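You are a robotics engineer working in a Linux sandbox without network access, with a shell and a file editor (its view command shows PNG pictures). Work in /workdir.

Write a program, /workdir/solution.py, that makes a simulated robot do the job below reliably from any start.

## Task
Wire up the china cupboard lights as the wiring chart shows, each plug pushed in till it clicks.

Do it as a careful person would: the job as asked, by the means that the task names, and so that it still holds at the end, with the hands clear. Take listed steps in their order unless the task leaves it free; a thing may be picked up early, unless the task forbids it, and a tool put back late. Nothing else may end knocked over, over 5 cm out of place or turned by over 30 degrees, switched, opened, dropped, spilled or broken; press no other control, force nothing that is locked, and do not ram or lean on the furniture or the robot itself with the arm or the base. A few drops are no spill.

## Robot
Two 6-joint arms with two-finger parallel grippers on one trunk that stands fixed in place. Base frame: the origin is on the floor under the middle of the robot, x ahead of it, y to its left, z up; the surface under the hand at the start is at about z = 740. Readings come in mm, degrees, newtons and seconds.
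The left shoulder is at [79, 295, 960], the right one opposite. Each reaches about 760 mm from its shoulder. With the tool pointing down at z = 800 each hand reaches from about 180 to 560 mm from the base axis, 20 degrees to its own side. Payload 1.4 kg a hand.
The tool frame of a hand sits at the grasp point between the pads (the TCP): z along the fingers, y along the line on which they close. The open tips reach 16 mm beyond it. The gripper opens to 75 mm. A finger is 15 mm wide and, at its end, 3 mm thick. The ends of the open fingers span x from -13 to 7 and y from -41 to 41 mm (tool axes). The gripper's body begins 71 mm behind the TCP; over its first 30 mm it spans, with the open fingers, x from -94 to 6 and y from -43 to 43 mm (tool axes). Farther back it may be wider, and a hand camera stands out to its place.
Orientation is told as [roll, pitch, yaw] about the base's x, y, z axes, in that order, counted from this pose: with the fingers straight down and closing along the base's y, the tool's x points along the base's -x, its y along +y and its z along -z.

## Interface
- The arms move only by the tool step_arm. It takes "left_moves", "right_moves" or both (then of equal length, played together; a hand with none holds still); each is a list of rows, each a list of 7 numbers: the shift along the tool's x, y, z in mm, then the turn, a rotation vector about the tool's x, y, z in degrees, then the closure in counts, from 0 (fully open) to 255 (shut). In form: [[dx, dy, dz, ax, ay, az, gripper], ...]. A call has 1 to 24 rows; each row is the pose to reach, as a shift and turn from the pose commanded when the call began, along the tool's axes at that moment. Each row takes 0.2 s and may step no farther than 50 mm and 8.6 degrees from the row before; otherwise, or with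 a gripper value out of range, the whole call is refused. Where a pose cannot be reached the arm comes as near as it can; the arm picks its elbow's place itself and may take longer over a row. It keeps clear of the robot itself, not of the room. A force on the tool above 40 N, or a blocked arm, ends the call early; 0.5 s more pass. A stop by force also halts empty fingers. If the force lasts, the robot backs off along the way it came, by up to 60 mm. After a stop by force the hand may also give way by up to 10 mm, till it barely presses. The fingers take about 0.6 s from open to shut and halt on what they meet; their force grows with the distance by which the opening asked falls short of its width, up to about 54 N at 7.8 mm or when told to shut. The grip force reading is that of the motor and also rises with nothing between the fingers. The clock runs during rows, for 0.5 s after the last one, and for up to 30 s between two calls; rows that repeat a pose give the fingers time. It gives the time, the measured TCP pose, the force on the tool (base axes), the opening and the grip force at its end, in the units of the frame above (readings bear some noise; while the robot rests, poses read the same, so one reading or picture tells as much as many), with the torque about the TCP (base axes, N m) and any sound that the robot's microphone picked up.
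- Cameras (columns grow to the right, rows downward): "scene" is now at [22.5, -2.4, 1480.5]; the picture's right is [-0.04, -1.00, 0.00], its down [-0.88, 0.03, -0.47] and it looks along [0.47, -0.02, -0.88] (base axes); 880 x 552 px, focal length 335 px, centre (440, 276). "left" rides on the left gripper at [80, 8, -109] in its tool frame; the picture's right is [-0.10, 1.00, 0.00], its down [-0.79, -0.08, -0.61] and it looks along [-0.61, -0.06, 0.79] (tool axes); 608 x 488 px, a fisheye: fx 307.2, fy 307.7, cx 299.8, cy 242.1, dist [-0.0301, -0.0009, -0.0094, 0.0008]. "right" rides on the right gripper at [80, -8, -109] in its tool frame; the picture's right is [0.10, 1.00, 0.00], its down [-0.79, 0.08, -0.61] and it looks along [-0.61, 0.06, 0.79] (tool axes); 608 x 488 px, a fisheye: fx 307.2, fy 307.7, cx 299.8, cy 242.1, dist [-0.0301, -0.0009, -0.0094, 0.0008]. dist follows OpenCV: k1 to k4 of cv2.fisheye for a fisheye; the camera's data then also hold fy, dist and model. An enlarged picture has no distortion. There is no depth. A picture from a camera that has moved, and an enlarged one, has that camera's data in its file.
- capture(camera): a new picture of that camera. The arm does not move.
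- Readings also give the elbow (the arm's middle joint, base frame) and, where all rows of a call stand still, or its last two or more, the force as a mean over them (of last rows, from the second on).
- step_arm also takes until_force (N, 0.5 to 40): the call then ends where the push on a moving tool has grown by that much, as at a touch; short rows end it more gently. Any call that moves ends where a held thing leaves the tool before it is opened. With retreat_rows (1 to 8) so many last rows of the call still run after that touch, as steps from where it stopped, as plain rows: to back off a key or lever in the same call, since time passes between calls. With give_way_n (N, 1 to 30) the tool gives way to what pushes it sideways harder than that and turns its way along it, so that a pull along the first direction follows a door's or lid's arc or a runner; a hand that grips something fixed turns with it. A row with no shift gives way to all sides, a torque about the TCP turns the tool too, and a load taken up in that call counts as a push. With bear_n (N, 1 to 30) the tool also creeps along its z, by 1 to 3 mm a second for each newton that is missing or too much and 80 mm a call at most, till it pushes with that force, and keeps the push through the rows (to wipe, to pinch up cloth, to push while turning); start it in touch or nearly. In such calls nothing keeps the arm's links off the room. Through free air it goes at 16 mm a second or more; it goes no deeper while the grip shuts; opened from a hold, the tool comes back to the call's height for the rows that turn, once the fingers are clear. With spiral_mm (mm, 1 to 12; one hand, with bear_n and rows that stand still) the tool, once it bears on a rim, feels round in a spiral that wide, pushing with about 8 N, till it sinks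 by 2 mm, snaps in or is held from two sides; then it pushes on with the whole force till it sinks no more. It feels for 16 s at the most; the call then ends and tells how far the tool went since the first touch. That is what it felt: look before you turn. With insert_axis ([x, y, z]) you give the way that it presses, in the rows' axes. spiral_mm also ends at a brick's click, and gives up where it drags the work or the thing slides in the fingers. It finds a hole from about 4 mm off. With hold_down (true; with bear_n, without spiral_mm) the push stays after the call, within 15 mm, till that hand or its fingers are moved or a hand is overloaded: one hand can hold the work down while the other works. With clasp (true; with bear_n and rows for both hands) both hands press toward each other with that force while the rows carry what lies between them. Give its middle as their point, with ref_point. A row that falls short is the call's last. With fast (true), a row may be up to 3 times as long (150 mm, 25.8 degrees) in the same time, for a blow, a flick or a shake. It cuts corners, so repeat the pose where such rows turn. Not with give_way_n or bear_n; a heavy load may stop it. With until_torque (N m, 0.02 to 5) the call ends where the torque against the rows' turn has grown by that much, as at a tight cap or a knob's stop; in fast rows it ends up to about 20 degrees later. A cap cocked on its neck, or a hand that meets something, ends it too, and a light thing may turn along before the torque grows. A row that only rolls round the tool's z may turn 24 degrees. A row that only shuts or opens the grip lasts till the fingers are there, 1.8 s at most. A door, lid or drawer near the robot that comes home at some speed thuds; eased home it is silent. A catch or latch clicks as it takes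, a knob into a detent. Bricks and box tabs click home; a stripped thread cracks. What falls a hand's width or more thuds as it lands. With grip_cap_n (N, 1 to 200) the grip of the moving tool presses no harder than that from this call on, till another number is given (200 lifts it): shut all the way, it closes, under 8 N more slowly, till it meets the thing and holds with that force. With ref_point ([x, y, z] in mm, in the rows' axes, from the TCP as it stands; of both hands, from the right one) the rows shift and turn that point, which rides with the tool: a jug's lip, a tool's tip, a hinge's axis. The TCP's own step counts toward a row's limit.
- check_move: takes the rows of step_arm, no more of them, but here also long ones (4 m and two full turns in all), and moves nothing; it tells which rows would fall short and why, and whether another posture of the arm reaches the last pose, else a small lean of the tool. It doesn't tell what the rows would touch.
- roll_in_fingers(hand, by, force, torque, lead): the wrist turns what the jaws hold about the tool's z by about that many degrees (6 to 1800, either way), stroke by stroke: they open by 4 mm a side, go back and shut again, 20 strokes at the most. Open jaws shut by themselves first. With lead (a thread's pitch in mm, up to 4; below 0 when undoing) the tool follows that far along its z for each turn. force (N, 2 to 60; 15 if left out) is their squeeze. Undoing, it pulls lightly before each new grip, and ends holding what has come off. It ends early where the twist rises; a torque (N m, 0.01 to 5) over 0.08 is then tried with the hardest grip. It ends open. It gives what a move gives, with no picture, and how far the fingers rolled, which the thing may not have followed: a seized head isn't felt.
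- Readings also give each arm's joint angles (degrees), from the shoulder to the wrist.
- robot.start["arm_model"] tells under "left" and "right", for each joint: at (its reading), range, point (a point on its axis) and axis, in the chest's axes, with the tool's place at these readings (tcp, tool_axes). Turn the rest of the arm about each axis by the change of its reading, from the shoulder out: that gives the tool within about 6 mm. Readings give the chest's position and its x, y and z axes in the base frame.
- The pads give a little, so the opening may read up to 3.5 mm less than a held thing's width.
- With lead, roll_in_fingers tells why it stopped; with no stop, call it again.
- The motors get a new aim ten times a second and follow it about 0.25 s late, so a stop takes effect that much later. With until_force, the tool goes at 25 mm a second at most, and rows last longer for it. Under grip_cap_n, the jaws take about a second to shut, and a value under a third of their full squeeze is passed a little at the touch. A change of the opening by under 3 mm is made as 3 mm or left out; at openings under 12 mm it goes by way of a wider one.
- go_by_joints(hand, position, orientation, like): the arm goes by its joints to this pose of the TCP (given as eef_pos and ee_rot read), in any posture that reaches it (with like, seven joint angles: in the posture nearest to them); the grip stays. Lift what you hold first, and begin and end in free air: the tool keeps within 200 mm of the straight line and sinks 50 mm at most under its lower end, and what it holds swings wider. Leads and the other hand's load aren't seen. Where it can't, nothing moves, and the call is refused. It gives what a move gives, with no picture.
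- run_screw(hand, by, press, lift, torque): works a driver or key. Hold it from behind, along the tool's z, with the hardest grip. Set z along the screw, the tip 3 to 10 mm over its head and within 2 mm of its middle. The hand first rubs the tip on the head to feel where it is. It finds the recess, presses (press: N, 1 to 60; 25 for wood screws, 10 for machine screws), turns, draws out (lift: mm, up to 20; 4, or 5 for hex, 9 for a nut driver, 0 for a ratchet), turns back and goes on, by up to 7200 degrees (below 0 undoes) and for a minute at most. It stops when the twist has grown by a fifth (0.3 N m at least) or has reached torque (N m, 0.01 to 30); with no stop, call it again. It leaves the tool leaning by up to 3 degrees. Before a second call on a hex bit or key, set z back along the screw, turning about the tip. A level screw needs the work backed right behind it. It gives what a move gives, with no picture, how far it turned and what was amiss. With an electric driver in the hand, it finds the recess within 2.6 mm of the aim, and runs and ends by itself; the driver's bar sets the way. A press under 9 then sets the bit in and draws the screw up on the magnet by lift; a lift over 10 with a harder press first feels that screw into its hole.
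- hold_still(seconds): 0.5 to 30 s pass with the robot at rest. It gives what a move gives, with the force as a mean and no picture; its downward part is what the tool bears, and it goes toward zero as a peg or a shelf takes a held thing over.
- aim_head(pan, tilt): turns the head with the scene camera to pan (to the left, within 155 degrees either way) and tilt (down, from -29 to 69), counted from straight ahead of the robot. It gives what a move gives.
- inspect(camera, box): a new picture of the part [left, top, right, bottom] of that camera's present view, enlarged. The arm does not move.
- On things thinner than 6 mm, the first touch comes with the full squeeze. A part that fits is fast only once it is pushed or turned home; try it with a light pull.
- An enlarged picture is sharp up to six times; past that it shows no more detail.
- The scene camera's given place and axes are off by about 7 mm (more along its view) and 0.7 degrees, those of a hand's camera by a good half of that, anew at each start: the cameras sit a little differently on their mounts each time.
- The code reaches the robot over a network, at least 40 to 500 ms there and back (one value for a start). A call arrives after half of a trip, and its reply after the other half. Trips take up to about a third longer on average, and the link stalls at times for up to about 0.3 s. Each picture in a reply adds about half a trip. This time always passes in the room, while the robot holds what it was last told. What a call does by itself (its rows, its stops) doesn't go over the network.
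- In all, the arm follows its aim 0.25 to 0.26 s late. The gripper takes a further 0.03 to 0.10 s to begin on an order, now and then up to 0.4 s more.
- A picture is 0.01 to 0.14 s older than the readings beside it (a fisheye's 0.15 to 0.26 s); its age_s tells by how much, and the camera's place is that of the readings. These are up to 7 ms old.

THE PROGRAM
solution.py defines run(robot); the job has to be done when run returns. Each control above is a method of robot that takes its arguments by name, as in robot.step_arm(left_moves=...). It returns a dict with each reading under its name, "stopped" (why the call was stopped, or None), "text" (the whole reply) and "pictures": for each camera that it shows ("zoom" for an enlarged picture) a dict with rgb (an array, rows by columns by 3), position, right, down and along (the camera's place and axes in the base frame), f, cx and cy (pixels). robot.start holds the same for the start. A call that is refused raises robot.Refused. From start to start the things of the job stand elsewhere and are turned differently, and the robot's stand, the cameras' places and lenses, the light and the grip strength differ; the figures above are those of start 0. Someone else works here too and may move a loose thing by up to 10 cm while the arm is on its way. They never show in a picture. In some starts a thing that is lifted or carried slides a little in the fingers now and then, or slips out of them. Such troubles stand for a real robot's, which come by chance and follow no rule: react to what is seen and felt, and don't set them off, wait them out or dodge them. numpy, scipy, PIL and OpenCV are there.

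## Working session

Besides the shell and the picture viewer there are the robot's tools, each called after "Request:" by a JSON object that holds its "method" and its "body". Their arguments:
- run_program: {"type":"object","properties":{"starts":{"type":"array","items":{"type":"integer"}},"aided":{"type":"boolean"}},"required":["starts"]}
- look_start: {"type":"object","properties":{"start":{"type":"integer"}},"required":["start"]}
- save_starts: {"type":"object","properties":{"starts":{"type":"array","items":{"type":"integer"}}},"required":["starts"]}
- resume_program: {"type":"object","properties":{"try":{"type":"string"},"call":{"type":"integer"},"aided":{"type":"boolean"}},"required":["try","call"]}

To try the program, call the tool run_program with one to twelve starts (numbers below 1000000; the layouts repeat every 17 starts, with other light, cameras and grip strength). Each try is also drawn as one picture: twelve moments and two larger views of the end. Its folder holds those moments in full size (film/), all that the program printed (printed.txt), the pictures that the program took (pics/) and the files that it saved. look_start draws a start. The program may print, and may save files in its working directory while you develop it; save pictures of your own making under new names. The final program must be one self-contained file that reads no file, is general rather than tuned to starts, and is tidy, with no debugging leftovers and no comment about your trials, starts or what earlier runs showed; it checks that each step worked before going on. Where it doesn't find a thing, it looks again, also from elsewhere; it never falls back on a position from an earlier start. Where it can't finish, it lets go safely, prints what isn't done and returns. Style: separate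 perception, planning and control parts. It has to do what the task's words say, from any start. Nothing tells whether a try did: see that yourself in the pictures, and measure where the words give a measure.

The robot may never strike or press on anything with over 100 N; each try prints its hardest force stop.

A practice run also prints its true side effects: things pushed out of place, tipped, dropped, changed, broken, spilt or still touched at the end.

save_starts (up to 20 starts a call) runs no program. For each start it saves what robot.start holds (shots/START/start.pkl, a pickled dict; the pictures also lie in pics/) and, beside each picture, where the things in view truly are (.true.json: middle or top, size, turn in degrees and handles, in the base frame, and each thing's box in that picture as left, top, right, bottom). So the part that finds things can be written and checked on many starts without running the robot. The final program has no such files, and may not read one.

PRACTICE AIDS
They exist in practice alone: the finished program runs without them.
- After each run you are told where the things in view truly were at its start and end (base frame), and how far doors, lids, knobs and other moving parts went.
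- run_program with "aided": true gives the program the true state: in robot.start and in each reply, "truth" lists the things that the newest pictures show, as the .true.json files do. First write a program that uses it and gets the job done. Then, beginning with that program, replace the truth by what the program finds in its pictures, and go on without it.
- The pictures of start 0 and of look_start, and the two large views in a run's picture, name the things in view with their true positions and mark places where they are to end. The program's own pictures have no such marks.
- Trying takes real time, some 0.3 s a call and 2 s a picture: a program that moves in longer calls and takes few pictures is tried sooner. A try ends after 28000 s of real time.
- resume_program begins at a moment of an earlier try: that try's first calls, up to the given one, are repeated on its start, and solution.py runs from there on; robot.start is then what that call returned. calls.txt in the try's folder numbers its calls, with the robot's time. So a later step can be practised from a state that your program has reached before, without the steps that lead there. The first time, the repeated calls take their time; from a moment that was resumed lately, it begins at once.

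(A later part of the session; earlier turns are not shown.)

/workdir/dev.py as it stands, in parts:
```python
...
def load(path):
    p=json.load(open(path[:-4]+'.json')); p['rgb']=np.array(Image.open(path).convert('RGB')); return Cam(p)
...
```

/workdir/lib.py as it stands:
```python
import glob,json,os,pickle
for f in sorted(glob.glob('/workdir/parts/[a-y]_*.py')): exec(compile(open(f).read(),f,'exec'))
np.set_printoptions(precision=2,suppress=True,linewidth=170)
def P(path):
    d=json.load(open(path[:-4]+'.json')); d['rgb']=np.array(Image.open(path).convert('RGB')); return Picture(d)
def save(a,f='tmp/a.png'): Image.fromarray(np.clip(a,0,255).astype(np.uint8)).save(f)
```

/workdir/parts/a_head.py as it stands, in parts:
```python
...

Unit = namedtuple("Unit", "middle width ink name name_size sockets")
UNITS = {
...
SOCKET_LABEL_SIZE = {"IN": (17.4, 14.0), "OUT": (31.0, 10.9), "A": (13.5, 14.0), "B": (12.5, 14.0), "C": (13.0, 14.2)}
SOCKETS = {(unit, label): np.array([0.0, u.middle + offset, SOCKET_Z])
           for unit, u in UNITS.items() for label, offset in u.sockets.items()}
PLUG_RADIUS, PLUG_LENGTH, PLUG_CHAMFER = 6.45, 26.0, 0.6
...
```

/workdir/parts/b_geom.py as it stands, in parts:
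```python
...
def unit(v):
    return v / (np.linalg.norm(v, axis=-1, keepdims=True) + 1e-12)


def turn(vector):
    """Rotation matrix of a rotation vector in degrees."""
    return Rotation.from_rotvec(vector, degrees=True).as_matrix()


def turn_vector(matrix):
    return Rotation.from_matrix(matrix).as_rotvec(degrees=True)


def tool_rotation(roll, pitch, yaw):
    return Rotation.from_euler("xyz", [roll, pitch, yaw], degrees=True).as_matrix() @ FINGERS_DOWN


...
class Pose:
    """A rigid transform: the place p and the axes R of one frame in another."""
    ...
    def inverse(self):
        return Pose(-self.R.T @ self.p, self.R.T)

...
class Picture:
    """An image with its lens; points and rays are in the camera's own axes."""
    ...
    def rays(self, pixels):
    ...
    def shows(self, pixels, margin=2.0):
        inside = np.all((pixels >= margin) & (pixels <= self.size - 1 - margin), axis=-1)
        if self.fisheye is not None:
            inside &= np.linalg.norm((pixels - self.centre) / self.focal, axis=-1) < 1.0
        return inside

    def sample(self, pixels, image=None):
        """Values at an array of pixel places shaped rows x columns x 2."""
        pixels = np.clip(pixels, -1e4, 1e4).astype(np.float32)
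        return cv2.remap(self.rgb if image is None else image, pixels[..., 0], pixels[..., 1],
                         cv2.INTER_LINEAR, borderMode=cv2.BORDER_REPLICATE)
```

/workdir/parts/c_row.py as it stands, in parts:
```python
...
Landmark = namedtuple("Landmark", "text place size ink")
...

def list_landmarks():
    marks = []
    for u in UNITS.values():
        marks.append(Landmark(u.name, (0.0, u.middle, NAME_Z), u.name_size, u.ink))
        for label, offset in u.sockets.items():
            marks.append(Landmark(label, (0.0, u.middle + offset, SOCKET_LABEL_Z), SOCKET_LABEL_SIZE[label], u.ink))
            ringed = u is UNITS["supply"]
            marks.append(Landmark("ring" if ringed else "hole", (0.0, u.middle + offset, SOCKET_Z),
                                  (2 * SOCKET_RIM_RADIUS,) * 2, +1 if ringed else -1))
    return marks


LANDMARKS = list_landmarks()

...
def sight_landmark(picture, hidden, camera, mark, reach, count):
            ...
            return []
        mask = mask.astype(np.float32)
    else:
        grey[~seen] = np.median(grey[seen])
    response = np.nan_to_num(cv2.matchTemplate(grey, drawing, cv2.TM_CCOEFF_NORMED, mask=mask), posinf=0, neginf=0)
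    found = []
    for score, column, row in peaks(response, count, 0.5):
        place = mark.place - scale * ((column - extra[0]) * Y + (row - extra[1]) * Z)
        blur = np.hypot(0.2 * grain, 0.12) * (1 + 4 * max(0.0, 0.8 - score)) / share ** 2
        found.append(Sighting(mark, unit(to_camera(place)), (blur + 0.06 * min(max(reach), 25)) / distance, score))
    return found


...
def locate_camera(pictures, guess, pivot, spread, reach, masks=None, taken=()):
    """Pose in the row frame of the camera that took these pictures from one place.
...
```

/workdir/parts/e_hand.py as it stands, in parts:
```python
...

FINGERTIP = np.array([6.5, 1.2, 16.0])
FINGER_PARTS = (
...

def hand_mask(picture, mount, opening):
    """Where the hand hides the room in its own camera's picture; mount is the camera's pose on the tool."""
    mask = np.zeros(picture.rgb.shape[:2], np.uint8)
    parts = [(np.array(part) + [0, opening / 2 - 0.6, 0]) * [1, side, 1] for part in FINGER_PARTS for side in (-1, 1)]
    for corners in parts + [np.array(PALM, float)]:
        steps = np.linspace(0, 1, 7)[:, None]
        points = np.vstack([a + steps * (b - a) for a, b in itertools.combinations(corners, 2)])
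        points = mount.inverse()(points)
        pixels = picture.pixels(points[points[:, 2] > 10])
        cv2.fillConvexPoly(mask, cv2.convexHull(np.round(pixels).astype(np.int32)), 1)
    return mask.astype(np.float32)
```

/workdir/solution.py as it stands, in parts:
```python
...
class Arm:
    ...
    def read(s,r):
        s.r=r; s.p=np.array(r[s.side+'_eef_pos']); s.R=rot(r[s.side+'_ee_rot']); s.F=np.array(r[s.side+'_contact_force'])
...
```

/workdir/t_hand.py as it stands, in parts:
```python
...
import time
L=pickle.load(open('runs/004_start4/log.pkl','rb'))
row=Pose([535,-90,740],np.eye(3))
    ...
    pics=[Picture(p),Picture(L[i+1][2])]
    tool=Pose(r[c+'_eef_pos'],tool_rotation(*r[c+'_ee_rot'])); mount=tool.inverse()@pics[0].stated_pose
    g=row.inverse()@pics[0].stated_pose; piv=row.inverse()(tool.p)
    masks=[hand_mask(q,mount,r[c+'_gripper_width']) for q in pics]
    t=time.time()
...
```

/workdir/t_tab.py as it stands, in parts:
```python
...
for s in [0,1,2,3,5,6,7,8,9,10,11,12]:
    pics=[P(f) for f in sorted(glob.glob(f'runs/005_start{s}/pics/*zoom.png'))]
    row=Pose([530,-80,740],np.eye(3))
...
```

View /workdir/tmp/a.png

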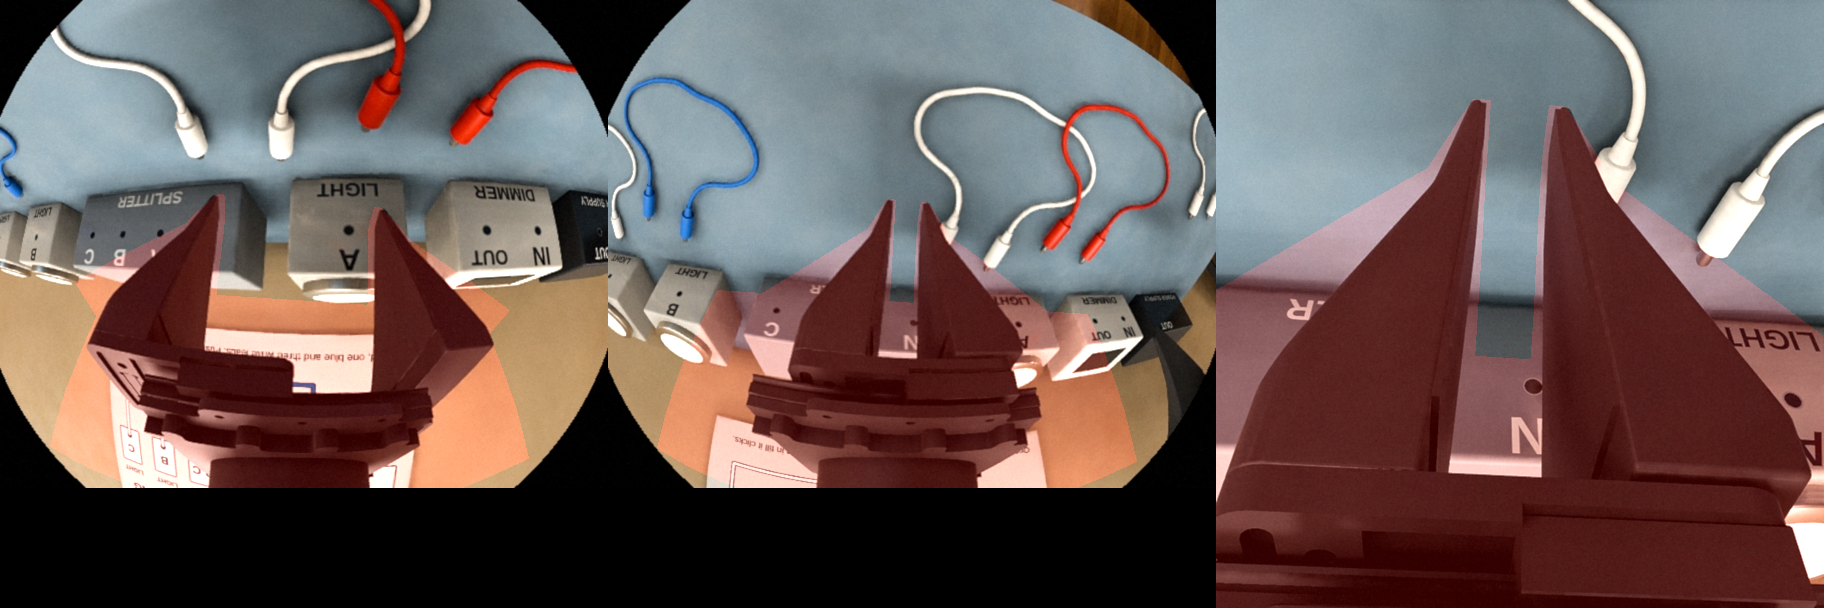

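```bash
cd /workdir && cat > t_m.py <<'EOF'
from lib import *
L=pickle.load(open('runs/004_start4/log.pkl','rb'))
tag,c,p,r=L[-1]; q=Picture(p); c='right'
tool=Pose(r[c+'_eef_pos'],tool_rotation(*r[c+'_ee_rot'])); mount=tool.inverse()@q.stated_pose
print(mount.p,r[c+'_gripper_width'])
for uv in [(1470,103),(1480,100),(1437,178),(1262,380),(1232,462),(1440,468),(1560,107),(1600,150),(1632,200),(1792,420),(1810,480),(1545,478)]:
    d=mount.R@q.rays(np.array(uv)-[1216,0])
    print(uv,[ (mount.p+d*(x-mount.p[0])/d[0]) for x in (6.5,12)])
EOF
python3 t_m.py
cat > t_ba.py <<'EOF'
from lib import *
from scipy.optimize import least_squares
views=[]
for s in [0,1,2,3,5,6,7,8,9,10,11,12]:
    pics=[P(f) for f in sorted(glob.glob(f'runs/005_start{s}/pics/*zoom.png'))]
    g=Pose([530,-80,740],np.eye(3)).inverse()@pics[0].stated_pose
    cam,cov,good=locate_camera(pics,g,g.p,[60,120,15,.6,.6,3],(200,110)); views.append((cam,good,g))
L=pickle.load(open('runs/004_start4/log.pkl','rb'))
row=Pose([535,-90,740],np.eye(3))
for i,(tag,c,p,r) in enumerate(L):
    if c not in('left','right'): continue
    pics=[Picture(p),Picture(L[i+1][2])]
    tool=Pose(r[c+'_eef_pos'],tool_rotation(*r[c+'_ee_rot'])); mount=tool.inverse()@pics[0].stated_pose
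    g=row.inverse()@pics[0].stated_pose; piv=row.inverse()(tool.p)
    cam,cov,good=locate_camera(pics,g,piv,[8,8,8,4,4,4],(40,35),[hand_mask(q,mount,r[c+'_gripper_width']) for q in pics]); views.append((cam,good,None))
pickle.dump([(c.p,c.R,[(LANDMARKS.index(s.landmark),s.ray,s.noise,s.score) for s in good],None if g is None else g.R) for c,good,g in views],open('tmp/views.pkl','wb'))
EOF
cat > t_ba2.py <<'EOF'
from lib import *
import sys
from scipy.optimize import least_squares
V=[v for f in sys.argv[1:] for v in pickle.load(open(f,'rb'))]
N=len(LANDMARKS); P0=np.array([m.place for m in LANDMARKS]); hole=np.array([m.text in('hole','ring') for m in LANDMARKS])
def res(x):
    d=x[:2*N].reshape(N,2); Q=P0+np.c_[np.full(N,x[2*N])*~hole,d]; out=[(d[hole]/0.02).ravel(),(d/3).ravel(),[x[2*N]/.5]]
    for k,(p,R,ob,g) in enumerate(V):
        o=x[2*N+1+6*k:2*N+7+6*k]; c=Pose(p+o[:3],turn(o[3:])@R)
        e=unit(c.inverse()(Q[[a[0] for a in ob]]))-np.array([a[1] for a in ob])
        out.append((e/np.array([a[2] for a in ob])[:,None]).ravel())
        if g is not None: out.append(turn_vector(c.R@g.T)/.5)
    return np.concatenate(out)
r=least_squares(res,np.zeros(2*N+1+6*len(V)),loss='soft_l1',max_nfev=15)
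d=r.x[:2*N].reshape(N,2); sd=np.sqrt(np.diag(np.linalg.inv(r.jac.T@r.jac)))[:2*N].reshape(N,2)
for i,m in enumerate(LANDMARKS):
    sc=[a[3] for v in V for a in v[2] if a[0]==i]
    print(m.text,m.place[1],d[i],sd[i],len(sc),'%.2f'%np.median(sc))
print(r.x[2*N],np.std(r.fun))
EOF
python3 t_ba.py && python3 t_ba2.py tmp/views.pkl
```

```text
[  80.52   -7.35 -109.6 ] 13.6
(1470, 103) [array([  6.5 , -10.22,  16.94]), array([ 12.  , -10.  ,   7.54])]
(1480, 100) [array([ 6.5 , -8.21, 18.51]), array([12.  , -8.15,  8.99])]
(1437, 178) [array([  6.5 , -14.55,  -9.9 ]), array([ 12.  , -14.01, -17.31])]
(1262, 380) [array([  6.5 , -32.09, -54.69]), array([ 12.  , -30.25, -58.77])]
(1232, 462) [array([  6.5 , -32.19, -65.87]), array([ 12.  , -30.34, -69.12])]
(1440, 468) [array([  6.5 ,  -9.1 , -65.22]), array([ 12.  ,  -8.97, -68.52])]
(1560, 107) [array([ 6.5 ,  8.62, 18.47]), array([12.  ,  7.44,  8.95])]
(1600, 150) [array([ 6.5 , 15.73,  3.34]), array([12.  , 14.02, -5.05])]
(1632, 200) [array([  6.5 ,  20.05, -11.84]), array([ 12.  ,  18.02, -19.11])]
(1792, 420) [array([  6.5 ,  35.22, -55.87]), array([ 12.  ,  32.06, -59.86])]
(1810, 480) [array([  6.5 ,  34.79, -64.17]), array([ 12.  ,  31.66, -67.54])]
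(1545, 478) [array([  6.5 ,   2.96, -65.75]), array([ 12.  ,   2.19, -69.01])]
POWER SUPPLY 425.0 [-0.39  0.38] [0.12 0.16] 16 0.79
OUT 400.0 [-0.22 -0.9 ] [0.09 0.12] 18 0.96
ring 400.0 [-0.  0.] [0.02 0.02] 18 0.89
DIMMER 285.0 [0.6  0.35] [0.08 0.13] 26 0.81
IN 310.0 [ 0.32 -0.97] [0.07 0.1 ] 26 0.96
hole 310.0 [0. 0.] [0.02 0.02] 26 0.98
OUT 260.0 [-0.24 -0.89] [0.06 0.09] 32 0.96
hole 260.0 [ 0. -0.] [0.02 0.02] 34 0.98
LIGHT 160.0 [-0.59  0.39] [0.06 0.11] 29 0.90
A 160.0 [ 0.21 -1.17] [0.06 0.11] 24 0.93
hole 160.0 [-0. -0.] [0.02 0.02] 32 0.99
SPLITTER 0.0 [0.24 0.47] [0.07 0.12] 22 0.86
IN 60.0 [ 0.3  -1.01] [0.07 0.11] 20 0.95
hole 60.0 [-0. -0.] [0.02 0.02] 21 0.97
A 20.0 [ 0.2 -1.2] [0.08 0.12] 16 0.91
hole 20.0 [0. 0.] [0.02 0.02] 22 0.96
B -20.0 [-0.06 -0.89] [0.08 0.11] 19 0.94
hole -20.0 [-0. -0.] [0.02 0.02] 21 0.96
C -60.0 [ 0.07 -1.02] [0.07 0.11] 21 0.90
hole -60.0 [-0. -0.] [0.02 0.02] 26 0.96
LIGHT -170.0 [-0.62  0.37] [0.07 0.12] 31 0.89
B -170.0 [-0.02 -0.88] [0.07 0.11] 28 0.95
hole -170.0 [0. 0.] [0.02 0.02] 31 0.99
LIGHT -300.0 [-0.62  0.4 ] [0.11 0.14] 22 0.89
C -300.0 [ 0.08 -0.92] [0.1  0.13] 17 0.92
hole -300.0 [0. 0.] [0.02 0.02] 21 0.99
0.4514556098693705 0.21473379395255432
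```

```bash
cd /workdir && python3 - <<'EOF'
s=open('parts/a_head.py').read()
a=s.index('Unit = namedtuple'); b=s.index('SOCKETS = {')
s=s[:a]+'''Unit = namedtuple("Unit", "middle width ink name sockets")
UNITS = {
    "supply": Unit(425.0, 120.0, +1, "POWER SUPPLY", {"OUT": -25.0}),
    "dimmer": Unit(285.0, 100.0, -1, "DIMMER", {"IN": 25.0, "OUT": -25.0}),
    "light A": Unit(160.0, 80.0, -1, "LIGHT", {"A": 0.0}),
    "splitter": Unit(0.0, 170.0, +1, "SPLITTER", {"IN": 60.0, "A": 20.0, "B": -20.0, "C": -60.0}),
    "light B": Unit(-170.0, 80.0, -1, "LIGHT", {"B": 0.0}),
    "light C": Unit(-300.0, 80.0, -1, "LIGHT", {"C": 0.0}),
}
UNIT_HEIGHT, UNIT_DEPTH, FRONT_X = 70.0, 75.0, 0.45
SOCKET_Z, SOCKET_RADIUS, SOCKET_RIM_RADIUS = 38.0, 3.3, 3.9

# Lettering on the fronts: width, height, and its middle's shift to the left and height over the table.
LETTERING = {
    "POWER SUPPLY": (92.0, 8.9, -0.4, 8.4), "DIMMER": (58.0, 10.7, 0.6, 8.35), "LIGHT": (42.0, 10.7, -0.6, 8.4),
    "SPLITTER": (68.0, 10.7, 0.25, 8.45), "IN": (17.4, 14.0, 0.3, 57.5), "OUT": (31.0, 10.9, -0.25, 57.6),
    "A": (13.5, 14.0, 0.2, 57.3), "B": (12.5, 14.0, -0.05, 57.6), "C": (13.0, 14.2, 0.05, 57.55),
}
'''+s[b:]
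open('parts/a_head.py','w').write(s)
s=open('parts/c_row.py').read()
a=s.index('def list_landmarks'); b=s.index('LANDMARKS = ')
s=s[:a]+'''def list_landmarks():
    marks = []
    for name, u in UNITS.items():
        for text, offset in [(u.name, 0.0), *u.sockets.items()]:
            width, height, shift, z = LETTERING[text]
            marks.append(Landmark(text, (FRONT_X, u.middle + offset + shift, z), (width, height), u.ink))
        for label in u.sockets:
            shape, ink = ("ring", +1) if name == "supply" else ("hole", -1)
            marks.append(Landmark(shape, tuple(SOCKETS[name, label]), (2 * SOCKET_RIM_RADIUS,) * 2, ink))
    return marks


'''+s[b:]
s=s.replace("blur = np.hypot(0.2 * grain, 0.12) * (1 + 4 * max(0.0, 0.8 - score)) / share ** 2","blur = np.hypot(0.13 * grain, 0.07) * (1 + 6 * max(0.0, 0.8 - score)) * (1 + 8 * (1 - share))")
open('parts/c_row.py','w').write(s)
s=open('parts/e_hand.py').read()
a=s.index('FINGERTIP ='); b=s.index('def hand_mask')
s=s[:a]+'''FINGERTIP = np.array([6.5, 1.7, 17.5])
FINGER_PARTS = (
    [(x, y, 18) for x in (7, -6) for y in (0, 4.5)] + [(10, 0, -10), (8, 10, -6), (-22, 0, -3), (-20, 6, -3)],
    [(10, 0, -10), (8, 10, -6), (-22, 0, -3), (14, 0, -66), (12, 28, -57), (12, 28, -70), (-60, 0, -47), (-84, 20, -58)],
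)
PALM = [(x, y, z) for x, z in ((14, -66), (14, -110), (-95, -58), (-95, -110)) for y in (-58, 58)]


'''+s[b:]
s=s.replace("opening / 2 - 0.6","opening / 2 - 0.4")
s+='''
def find_fingertips(picture, mount, opening):
    """The camera's true pose on the tool, from where it sees the two dark fingertips; None if it does not."""
    brightness = cv2.GaussianBlur(picture.rgb.max(axis=2), (0, 0), 1.0)
    tips = np.array([(FINGERTIP + [0, opening / 2, 0]) * [1, side, 1] for side in (-1, 1)])
    rays = []
    for tip in tips:
        u, v = np.round(picture.pixels(mount.inverse()(tip))).astype(int)
        n = int(0.075 * picture.focal[0])
        left, top = max(u - n, 0), max(v - n, 0)
        window = brightness[top:v + 2 * n, left:u + n]
        dark, light = np.percentile(window, 3), np.median(window)
        labels, _ = ndimage.label(window < (dark + light) / 2)
        finger = labels == np.argmax(np.bincount(labels[-1], minlength=2)[1:]) + 1
        rows, columns = np.nonzero(finger)
        if light < 1.6 * dark or len(rows) < 30 or rows.min() == 0:
            return None
        end = rows <= rows.min() + 0.004 * picture.focal[0]
        if np.ptp(columns[end]) > 0.04 * picture.focal[0]:
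            return None
        rays.append(mount.R @ picture.rays([left + columns[end].mean(), top + rows.min() - 0.5]))
    across = [np.eye(3) - np.outer(ray, ray) for ray in rays]
    place = np.linalg.solve(sum(across), sum(a @ tip for a, tip in zip(across, tips)))
    return Pose(place, mount.R) if np.linalg.norm(place - mount.p) < 12 else None


PlugFit = namedtuple("PlugFit", "middle axis support")


def plug_outline(middle, axis):
    """Points on the outline of a plug's body seen from behind, in camera axes, and points just outside them."""
    aside = -middle - axis * (-middle @ axis)
    towards = unit(aside)
    graze = np.degrees(np.arccos(min(0.9, PLUG_RADIUS / np.linalg.norm(aside))))
    end = PLUG_LENGTH / 2 - PLUG_CHAMFER
    spots = [(end, angle) for angle in np.linspace(-78, 78, 26)]
    spots += [(-end, side * angle) for side in (-1, 1) for angle in np.linspace(88, 138, 10)]
    spots += [(along, side * graze) for side in (-1, 1) for along in np.linspace(-end + 1, end - 1, 6)]
    along, angle = np.array(spots).T[..., None]
    radial = np.cos(np.radians(angle)) * towards + np.sin(np.radians(angle)) * np.cross(axis, towards)
    points = middle + along * axis + PLUG_RADIUS * radial
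    tangent = np.where(np.abs(along) == end, np.cross(axis, radial), axis)
    outward = unit(np.cross(tangent, points))
    return points, points + 0.1 * outward * np.sign((outward * radial).sum(axis=1, keepdims=True))


class PlugOutlines:
    """Fits the outline of a plug to the edges in a hand camera's picture.

    A plug's state is its middle and the rise and yaw of its axis, in the frame that the camera's pose is in.
    """

    def __init__(self, picture, camera):
        self.picture, self.to_camera = picture, camera.inverse()
        self.smooth = cv2.GaussianBlur(np.log(picture.rgb + 25), (0, 0), 1.3)

    def outline(self, state):
        axis = turn(state[4] * Z) @ turn(-state[3] * Y) @ X
        points, outside = plug_outline(self.to_camera(state[:3]), self.to_camera.R @ axis)
        pixels = self.picture.pixels(points)
        return pixels, unit(self.picture.pixels(outside) - pixels), axis

    def search(self, states, sideways, upways):
        """The best few of these states, each also shifted across the view by up to so many pixels."""
        gx, gy = (cv2.Sobel(self.smooth, -1, *order) / 8 for order in ((1, 0), (0, 1)))
        maps = []
        for angle in np.arange(12) * np.pi / 12:
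            across, along = (np.linalg.norm(c * gx + s * gy, axis=2) for c, s in
                             ((np.cos(angle), np.sin(angle)), (-np.sin(angle), np.cos(angle))))
            strength = np.maximum(across - along, 0)
            ridge = np.maximum(strength - 0.7 * cv2.blur(strength, (11, 11)), 0)
            spread = cv2.GaussianBlur(cv2.dilate(ridge / (ridge + 0.012), np.ones((3, 3))), (0, 0), 1.2)
            maps.append(np.pad(spread[::2, ::2], 1))
        maps = np.array(maps)
        shifts = np.array(list(itertools.product(range(-sideways // 2, sideways // 2 + 1),
                                                 range(-upways // 2, upways // 2 + 1))))
        found = []
        for state in states:
            pixels, normals, _ = self.outline(state)
            bins = np.round(np.arctan2(normals[:, 1], normals[:, 0]) * 12 / np.pi).astype(int) % 12
            at = np.clip(np.round(pixels / 2).astype(int) + 1 + shifts[:, None], 0, np.array(maps.shape[:0:-1]) - 1)
            scores = maps[bins, at[..., 1], at[..., 0]].mean(axis=1)
            middle = self.to_camera(state[:3])
            moved = self.picture.rays(self.picture.pixels(middle) + 2 * shifts[scores.argmax()]) * np.linalg.norm(middle)
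            tilt = np.degrees(np.cross(unit(middle), unit(moved))) @ self.to_camera.R
            found.append((scores.max(), np.r_[self.to_camera.inverse()(moved), state[3] - tilt[1], state[4]]))
        return [state for _, state in sorted(found, key=lambda f: -f[0])[:4]]

    def refine(self, state, expected, spread):
        """Pull the outline on to the nearest edges, held near the expected state by its spread."""
        for reach in (9, 6, 4, 3, 3):
            pixels, normals, axis = self.outline(state)
            steps = np.arange(-reach - 1, reach + 1.1, 0.5)
            profile = self.picture.sample(pixels[:, None] + steps[:, None] * normals[:, None], self.smooth)
            slope = np.linalg.norm(profile[:, 2:] - profile[:, :-2], axis=2)
            best = np.clip(np.argmax(slope * (1 - 0.4 * (steps[1:-1] / reach) ** 2), axis=1), 1, slope.shape[1] - 2)
            a, b, c = (slope[np.arange(len(best)), best + k] for k in (-1, 0, 1))
            miss = steps[1:-1][best] + np.clip(0.25 * (a - c) / np.minimum(a - 2 * b + c, -1e-9), -0.5, 0.5)
            trust = b ** 2 / (b ** 2 + 0.018 ** 2) * self.picture.shows(pixels) * (np.abs(miss) < reach)
            jacobian = np.stack([((self.outline(state + step)[0] - pixels) * normals).sum(axis=1) / 0.02
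                                 for step in 0.02 * np.eye(5)], axis=1)
            change = np.zeros(5)
            for _ in range(5):
                weight = trust / (1 + ((miss - jacobian @ change) / max(1.3, reach / 3)) ** 2)
                change = np.linalg.solve(jacobian.T @ (weight[:, None] * jacobian) + np.diag(spread ** -2.0),
                                         jacobian.T @ (weight * miss) + (expected - state) / spread ** 2)
            state = state + change
        return PlugFit(state[:3], self.outline(state)[2], float(weight.mean()))

'''
open('parts/e_hand.py','w').write(s)
EOF
cat > t_fit.py <<'EOF'
from lib import *
import time
row=Pose([535,-90,740],np.eye(3))
d='runs/006_start4/pics/'
st=pickle.load(open('shots/4/start.pkl','rb'))
c='left'
mount=Pose(st[c+'_eef_pos'],tool_rotation(*st[c+'_ee_rot'])).inverse()@Picture(st['pictures'][c]).stated_pose
print(mount.p)
for n in ('002_left','005_left'):
    m=find_fingertips(P(d+n+'.png'),mount,37.0); print(m and m.p)
ims=[]
GR=Pose([0,0,0],tool_rotation(0,-30,0))
for a,b in (('023_left','024_zoom'),('027_left','028_zoom'),('031_left','032_zoom'),('034_left','035_zoom'),('079_left','080_zoom')):
    pics=[P(d+a+'.png'),P(d+b+'.png')]
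    g=row.inverse()@pics[0].stated_pose; piv=(g@mount.inverse()).p
    masks=[hand_mask(q,mount,12.9) for q in pics]
    cam,cov,good=locate_camera(pics,g,piv,[8,8,8,4,4,4],(40,35),masks)
    t=time.time()
    o=PlugOutlines(pics[1],GR@mount)
    e=np.array([5,0,-11,0,0.]); ray=unit(e[:3]-(GR@mount).p)
    states=[np.r_[e[:3]+k*ray,r,0] for k in (-8,-4,0,4,8) for r in np.arange(-16,24,1.3)]
    fits=[o.refine(s,e,np.array([10,2,10,15,1.5])) for s in o.search(states,30,100)]
    f=max(fits,key=lambda f:f.support)
    T=cam@(GR@mount).inverse()
    print(a,f.middle,f.axis,[round(x.support,2) for x in fits],'row',T(f.middle)+row.p,np.degrees(T.R@f.axis)[1:],len(good),np.sqrt(np.diag(cov)),round(time.time()-t,2))
    im=np.clip(pics[1].rgb*1.3+masks[1][...,None]*[30,0,0],0,255).astype(np.uint8).copy()
    pts,_=plug_outline(o.to_camera(f.middle),o.to_camera.R@f.axis)
    for q in pics[1].pixels(pts): cv2.circle(im,tuple(np.round(q).astype(int)),1,(0,255,0),-1)
    ims.append(im[:500,220:560])
save(np.hstack(ims))
EOF
python3 t_fit.py
```

```text
[  80.4     8.07 -108.45]
[  78.87    4.94 -103.79]
[  78.87    4.94 -103.79]
023_left [  3.3    3.14 -10.21] [ 0.99 -0.01 -0.1 ] [0.65, 0.66, 0.66, 0.65] row [380.77 274.12 744.58] [ 9.72 -6.41] 10 [1.88 0.36 1.47 0.07 0.5  0.24] 0.86
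027_left [  3.54   3.15 -10.24] [ 0.99 -0.   -0.1 ] [0.63, 0.64, 0.52, 0.64] row [377.85 274.6  784.62] [ 9.76 -7.06] 12 [1.19 0.27 1.23 0.06 0.41 0.16] 0.81
031_left [  3.43   3.21 -10.14] [ 1.   0.  -0.1] [0.55, 0.56, 0.62, 0.67] row [445.57  79.18 785.73] [ 1.1  -6.25] 24 [0.1  0.12 0.41 0.02 0.25 0.03] 0.86
034_left [ 17.62   2.12 -16.94] [1.   0.03 0.01] [0.59, 0.63, 0.6, 0.6] row [485.17  76.15 769.35] [2.97 0.24] 24 [0.08 0.1  0.27 0.02 0.22 0.03] 0.83
079_left [ 16.82   2.3  -15.58] [0.99 0.03 0.14] [0.6, 0.58, 0.56, 0.6] row [484.36  77.12 766.97] [2.89 6.67] 23 [0.07 0.11 0.27 0.02 0.23 0.03] 0.8
```

View /workdir/tmp/a.png

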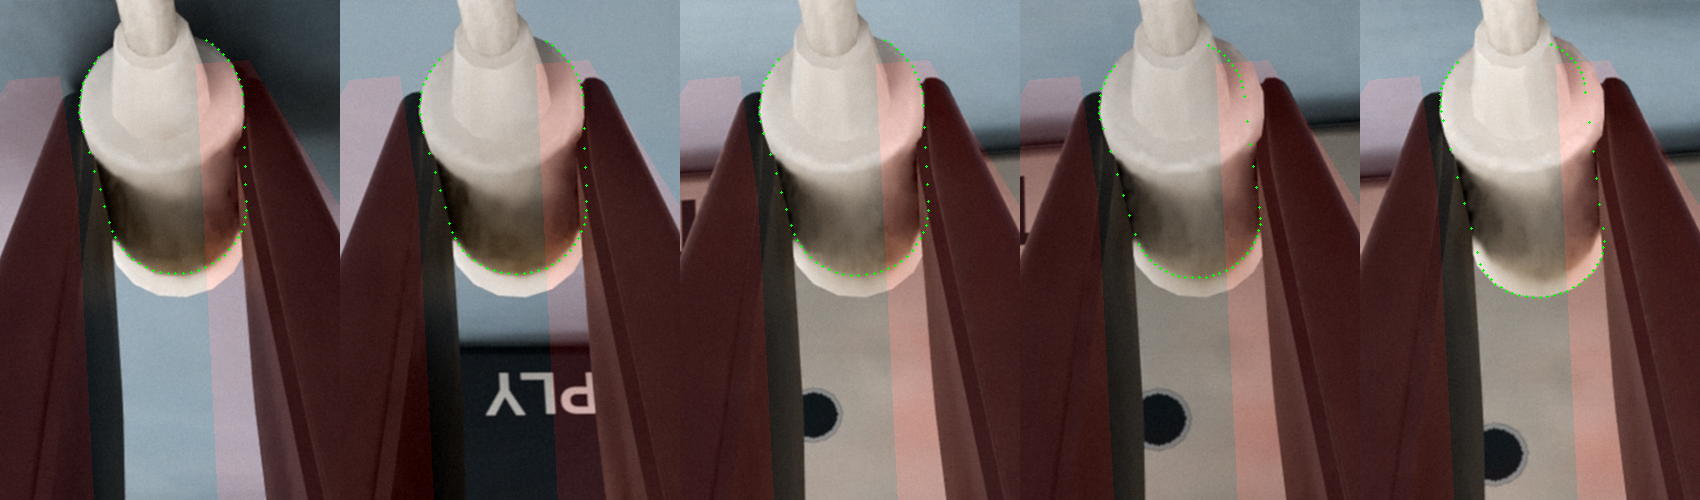

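```bash
cd /workdir; ls; ls parts runs; wc -l parts/*.py *.py
```

```text
dev.py
kin.py
lib.py
mont.py
parts
pics
runs
shots
solution.py
start0
t_ba.py
t_ba2.py
t_fit.py
t_font.py
t_hand.py
t_m.py
t_row.py
t_tab.py
tmp
parts:
a_head.py
b_geom.py
c_row.py
d_table.py
e_hand.py

runs:
002_start1
003_start4
004_start4
005_start0
005_start1
005_start10
005_start11
005_start12
005_start2
005_start3
005_start5
005_start6
005_start7
005_start8
005_start9
006_start4
   47 parts/a_head.py
  106 parts/b_geom.py
  173 parts/c_row.py
  139 parts/d_table.py
  134 parts/e_hand.py
   41 dev.py
   33 kin.py
    6 lib.py
   11 mont.py
   41 solution.py
   16 t_ba.py
   19 t_ba2.py
   30 t_fit.py
   24 t_font.py
   23 t_hand.py
    8 t_m.py
   14 t_row.py
   25 t_tab.py
  890 total
```

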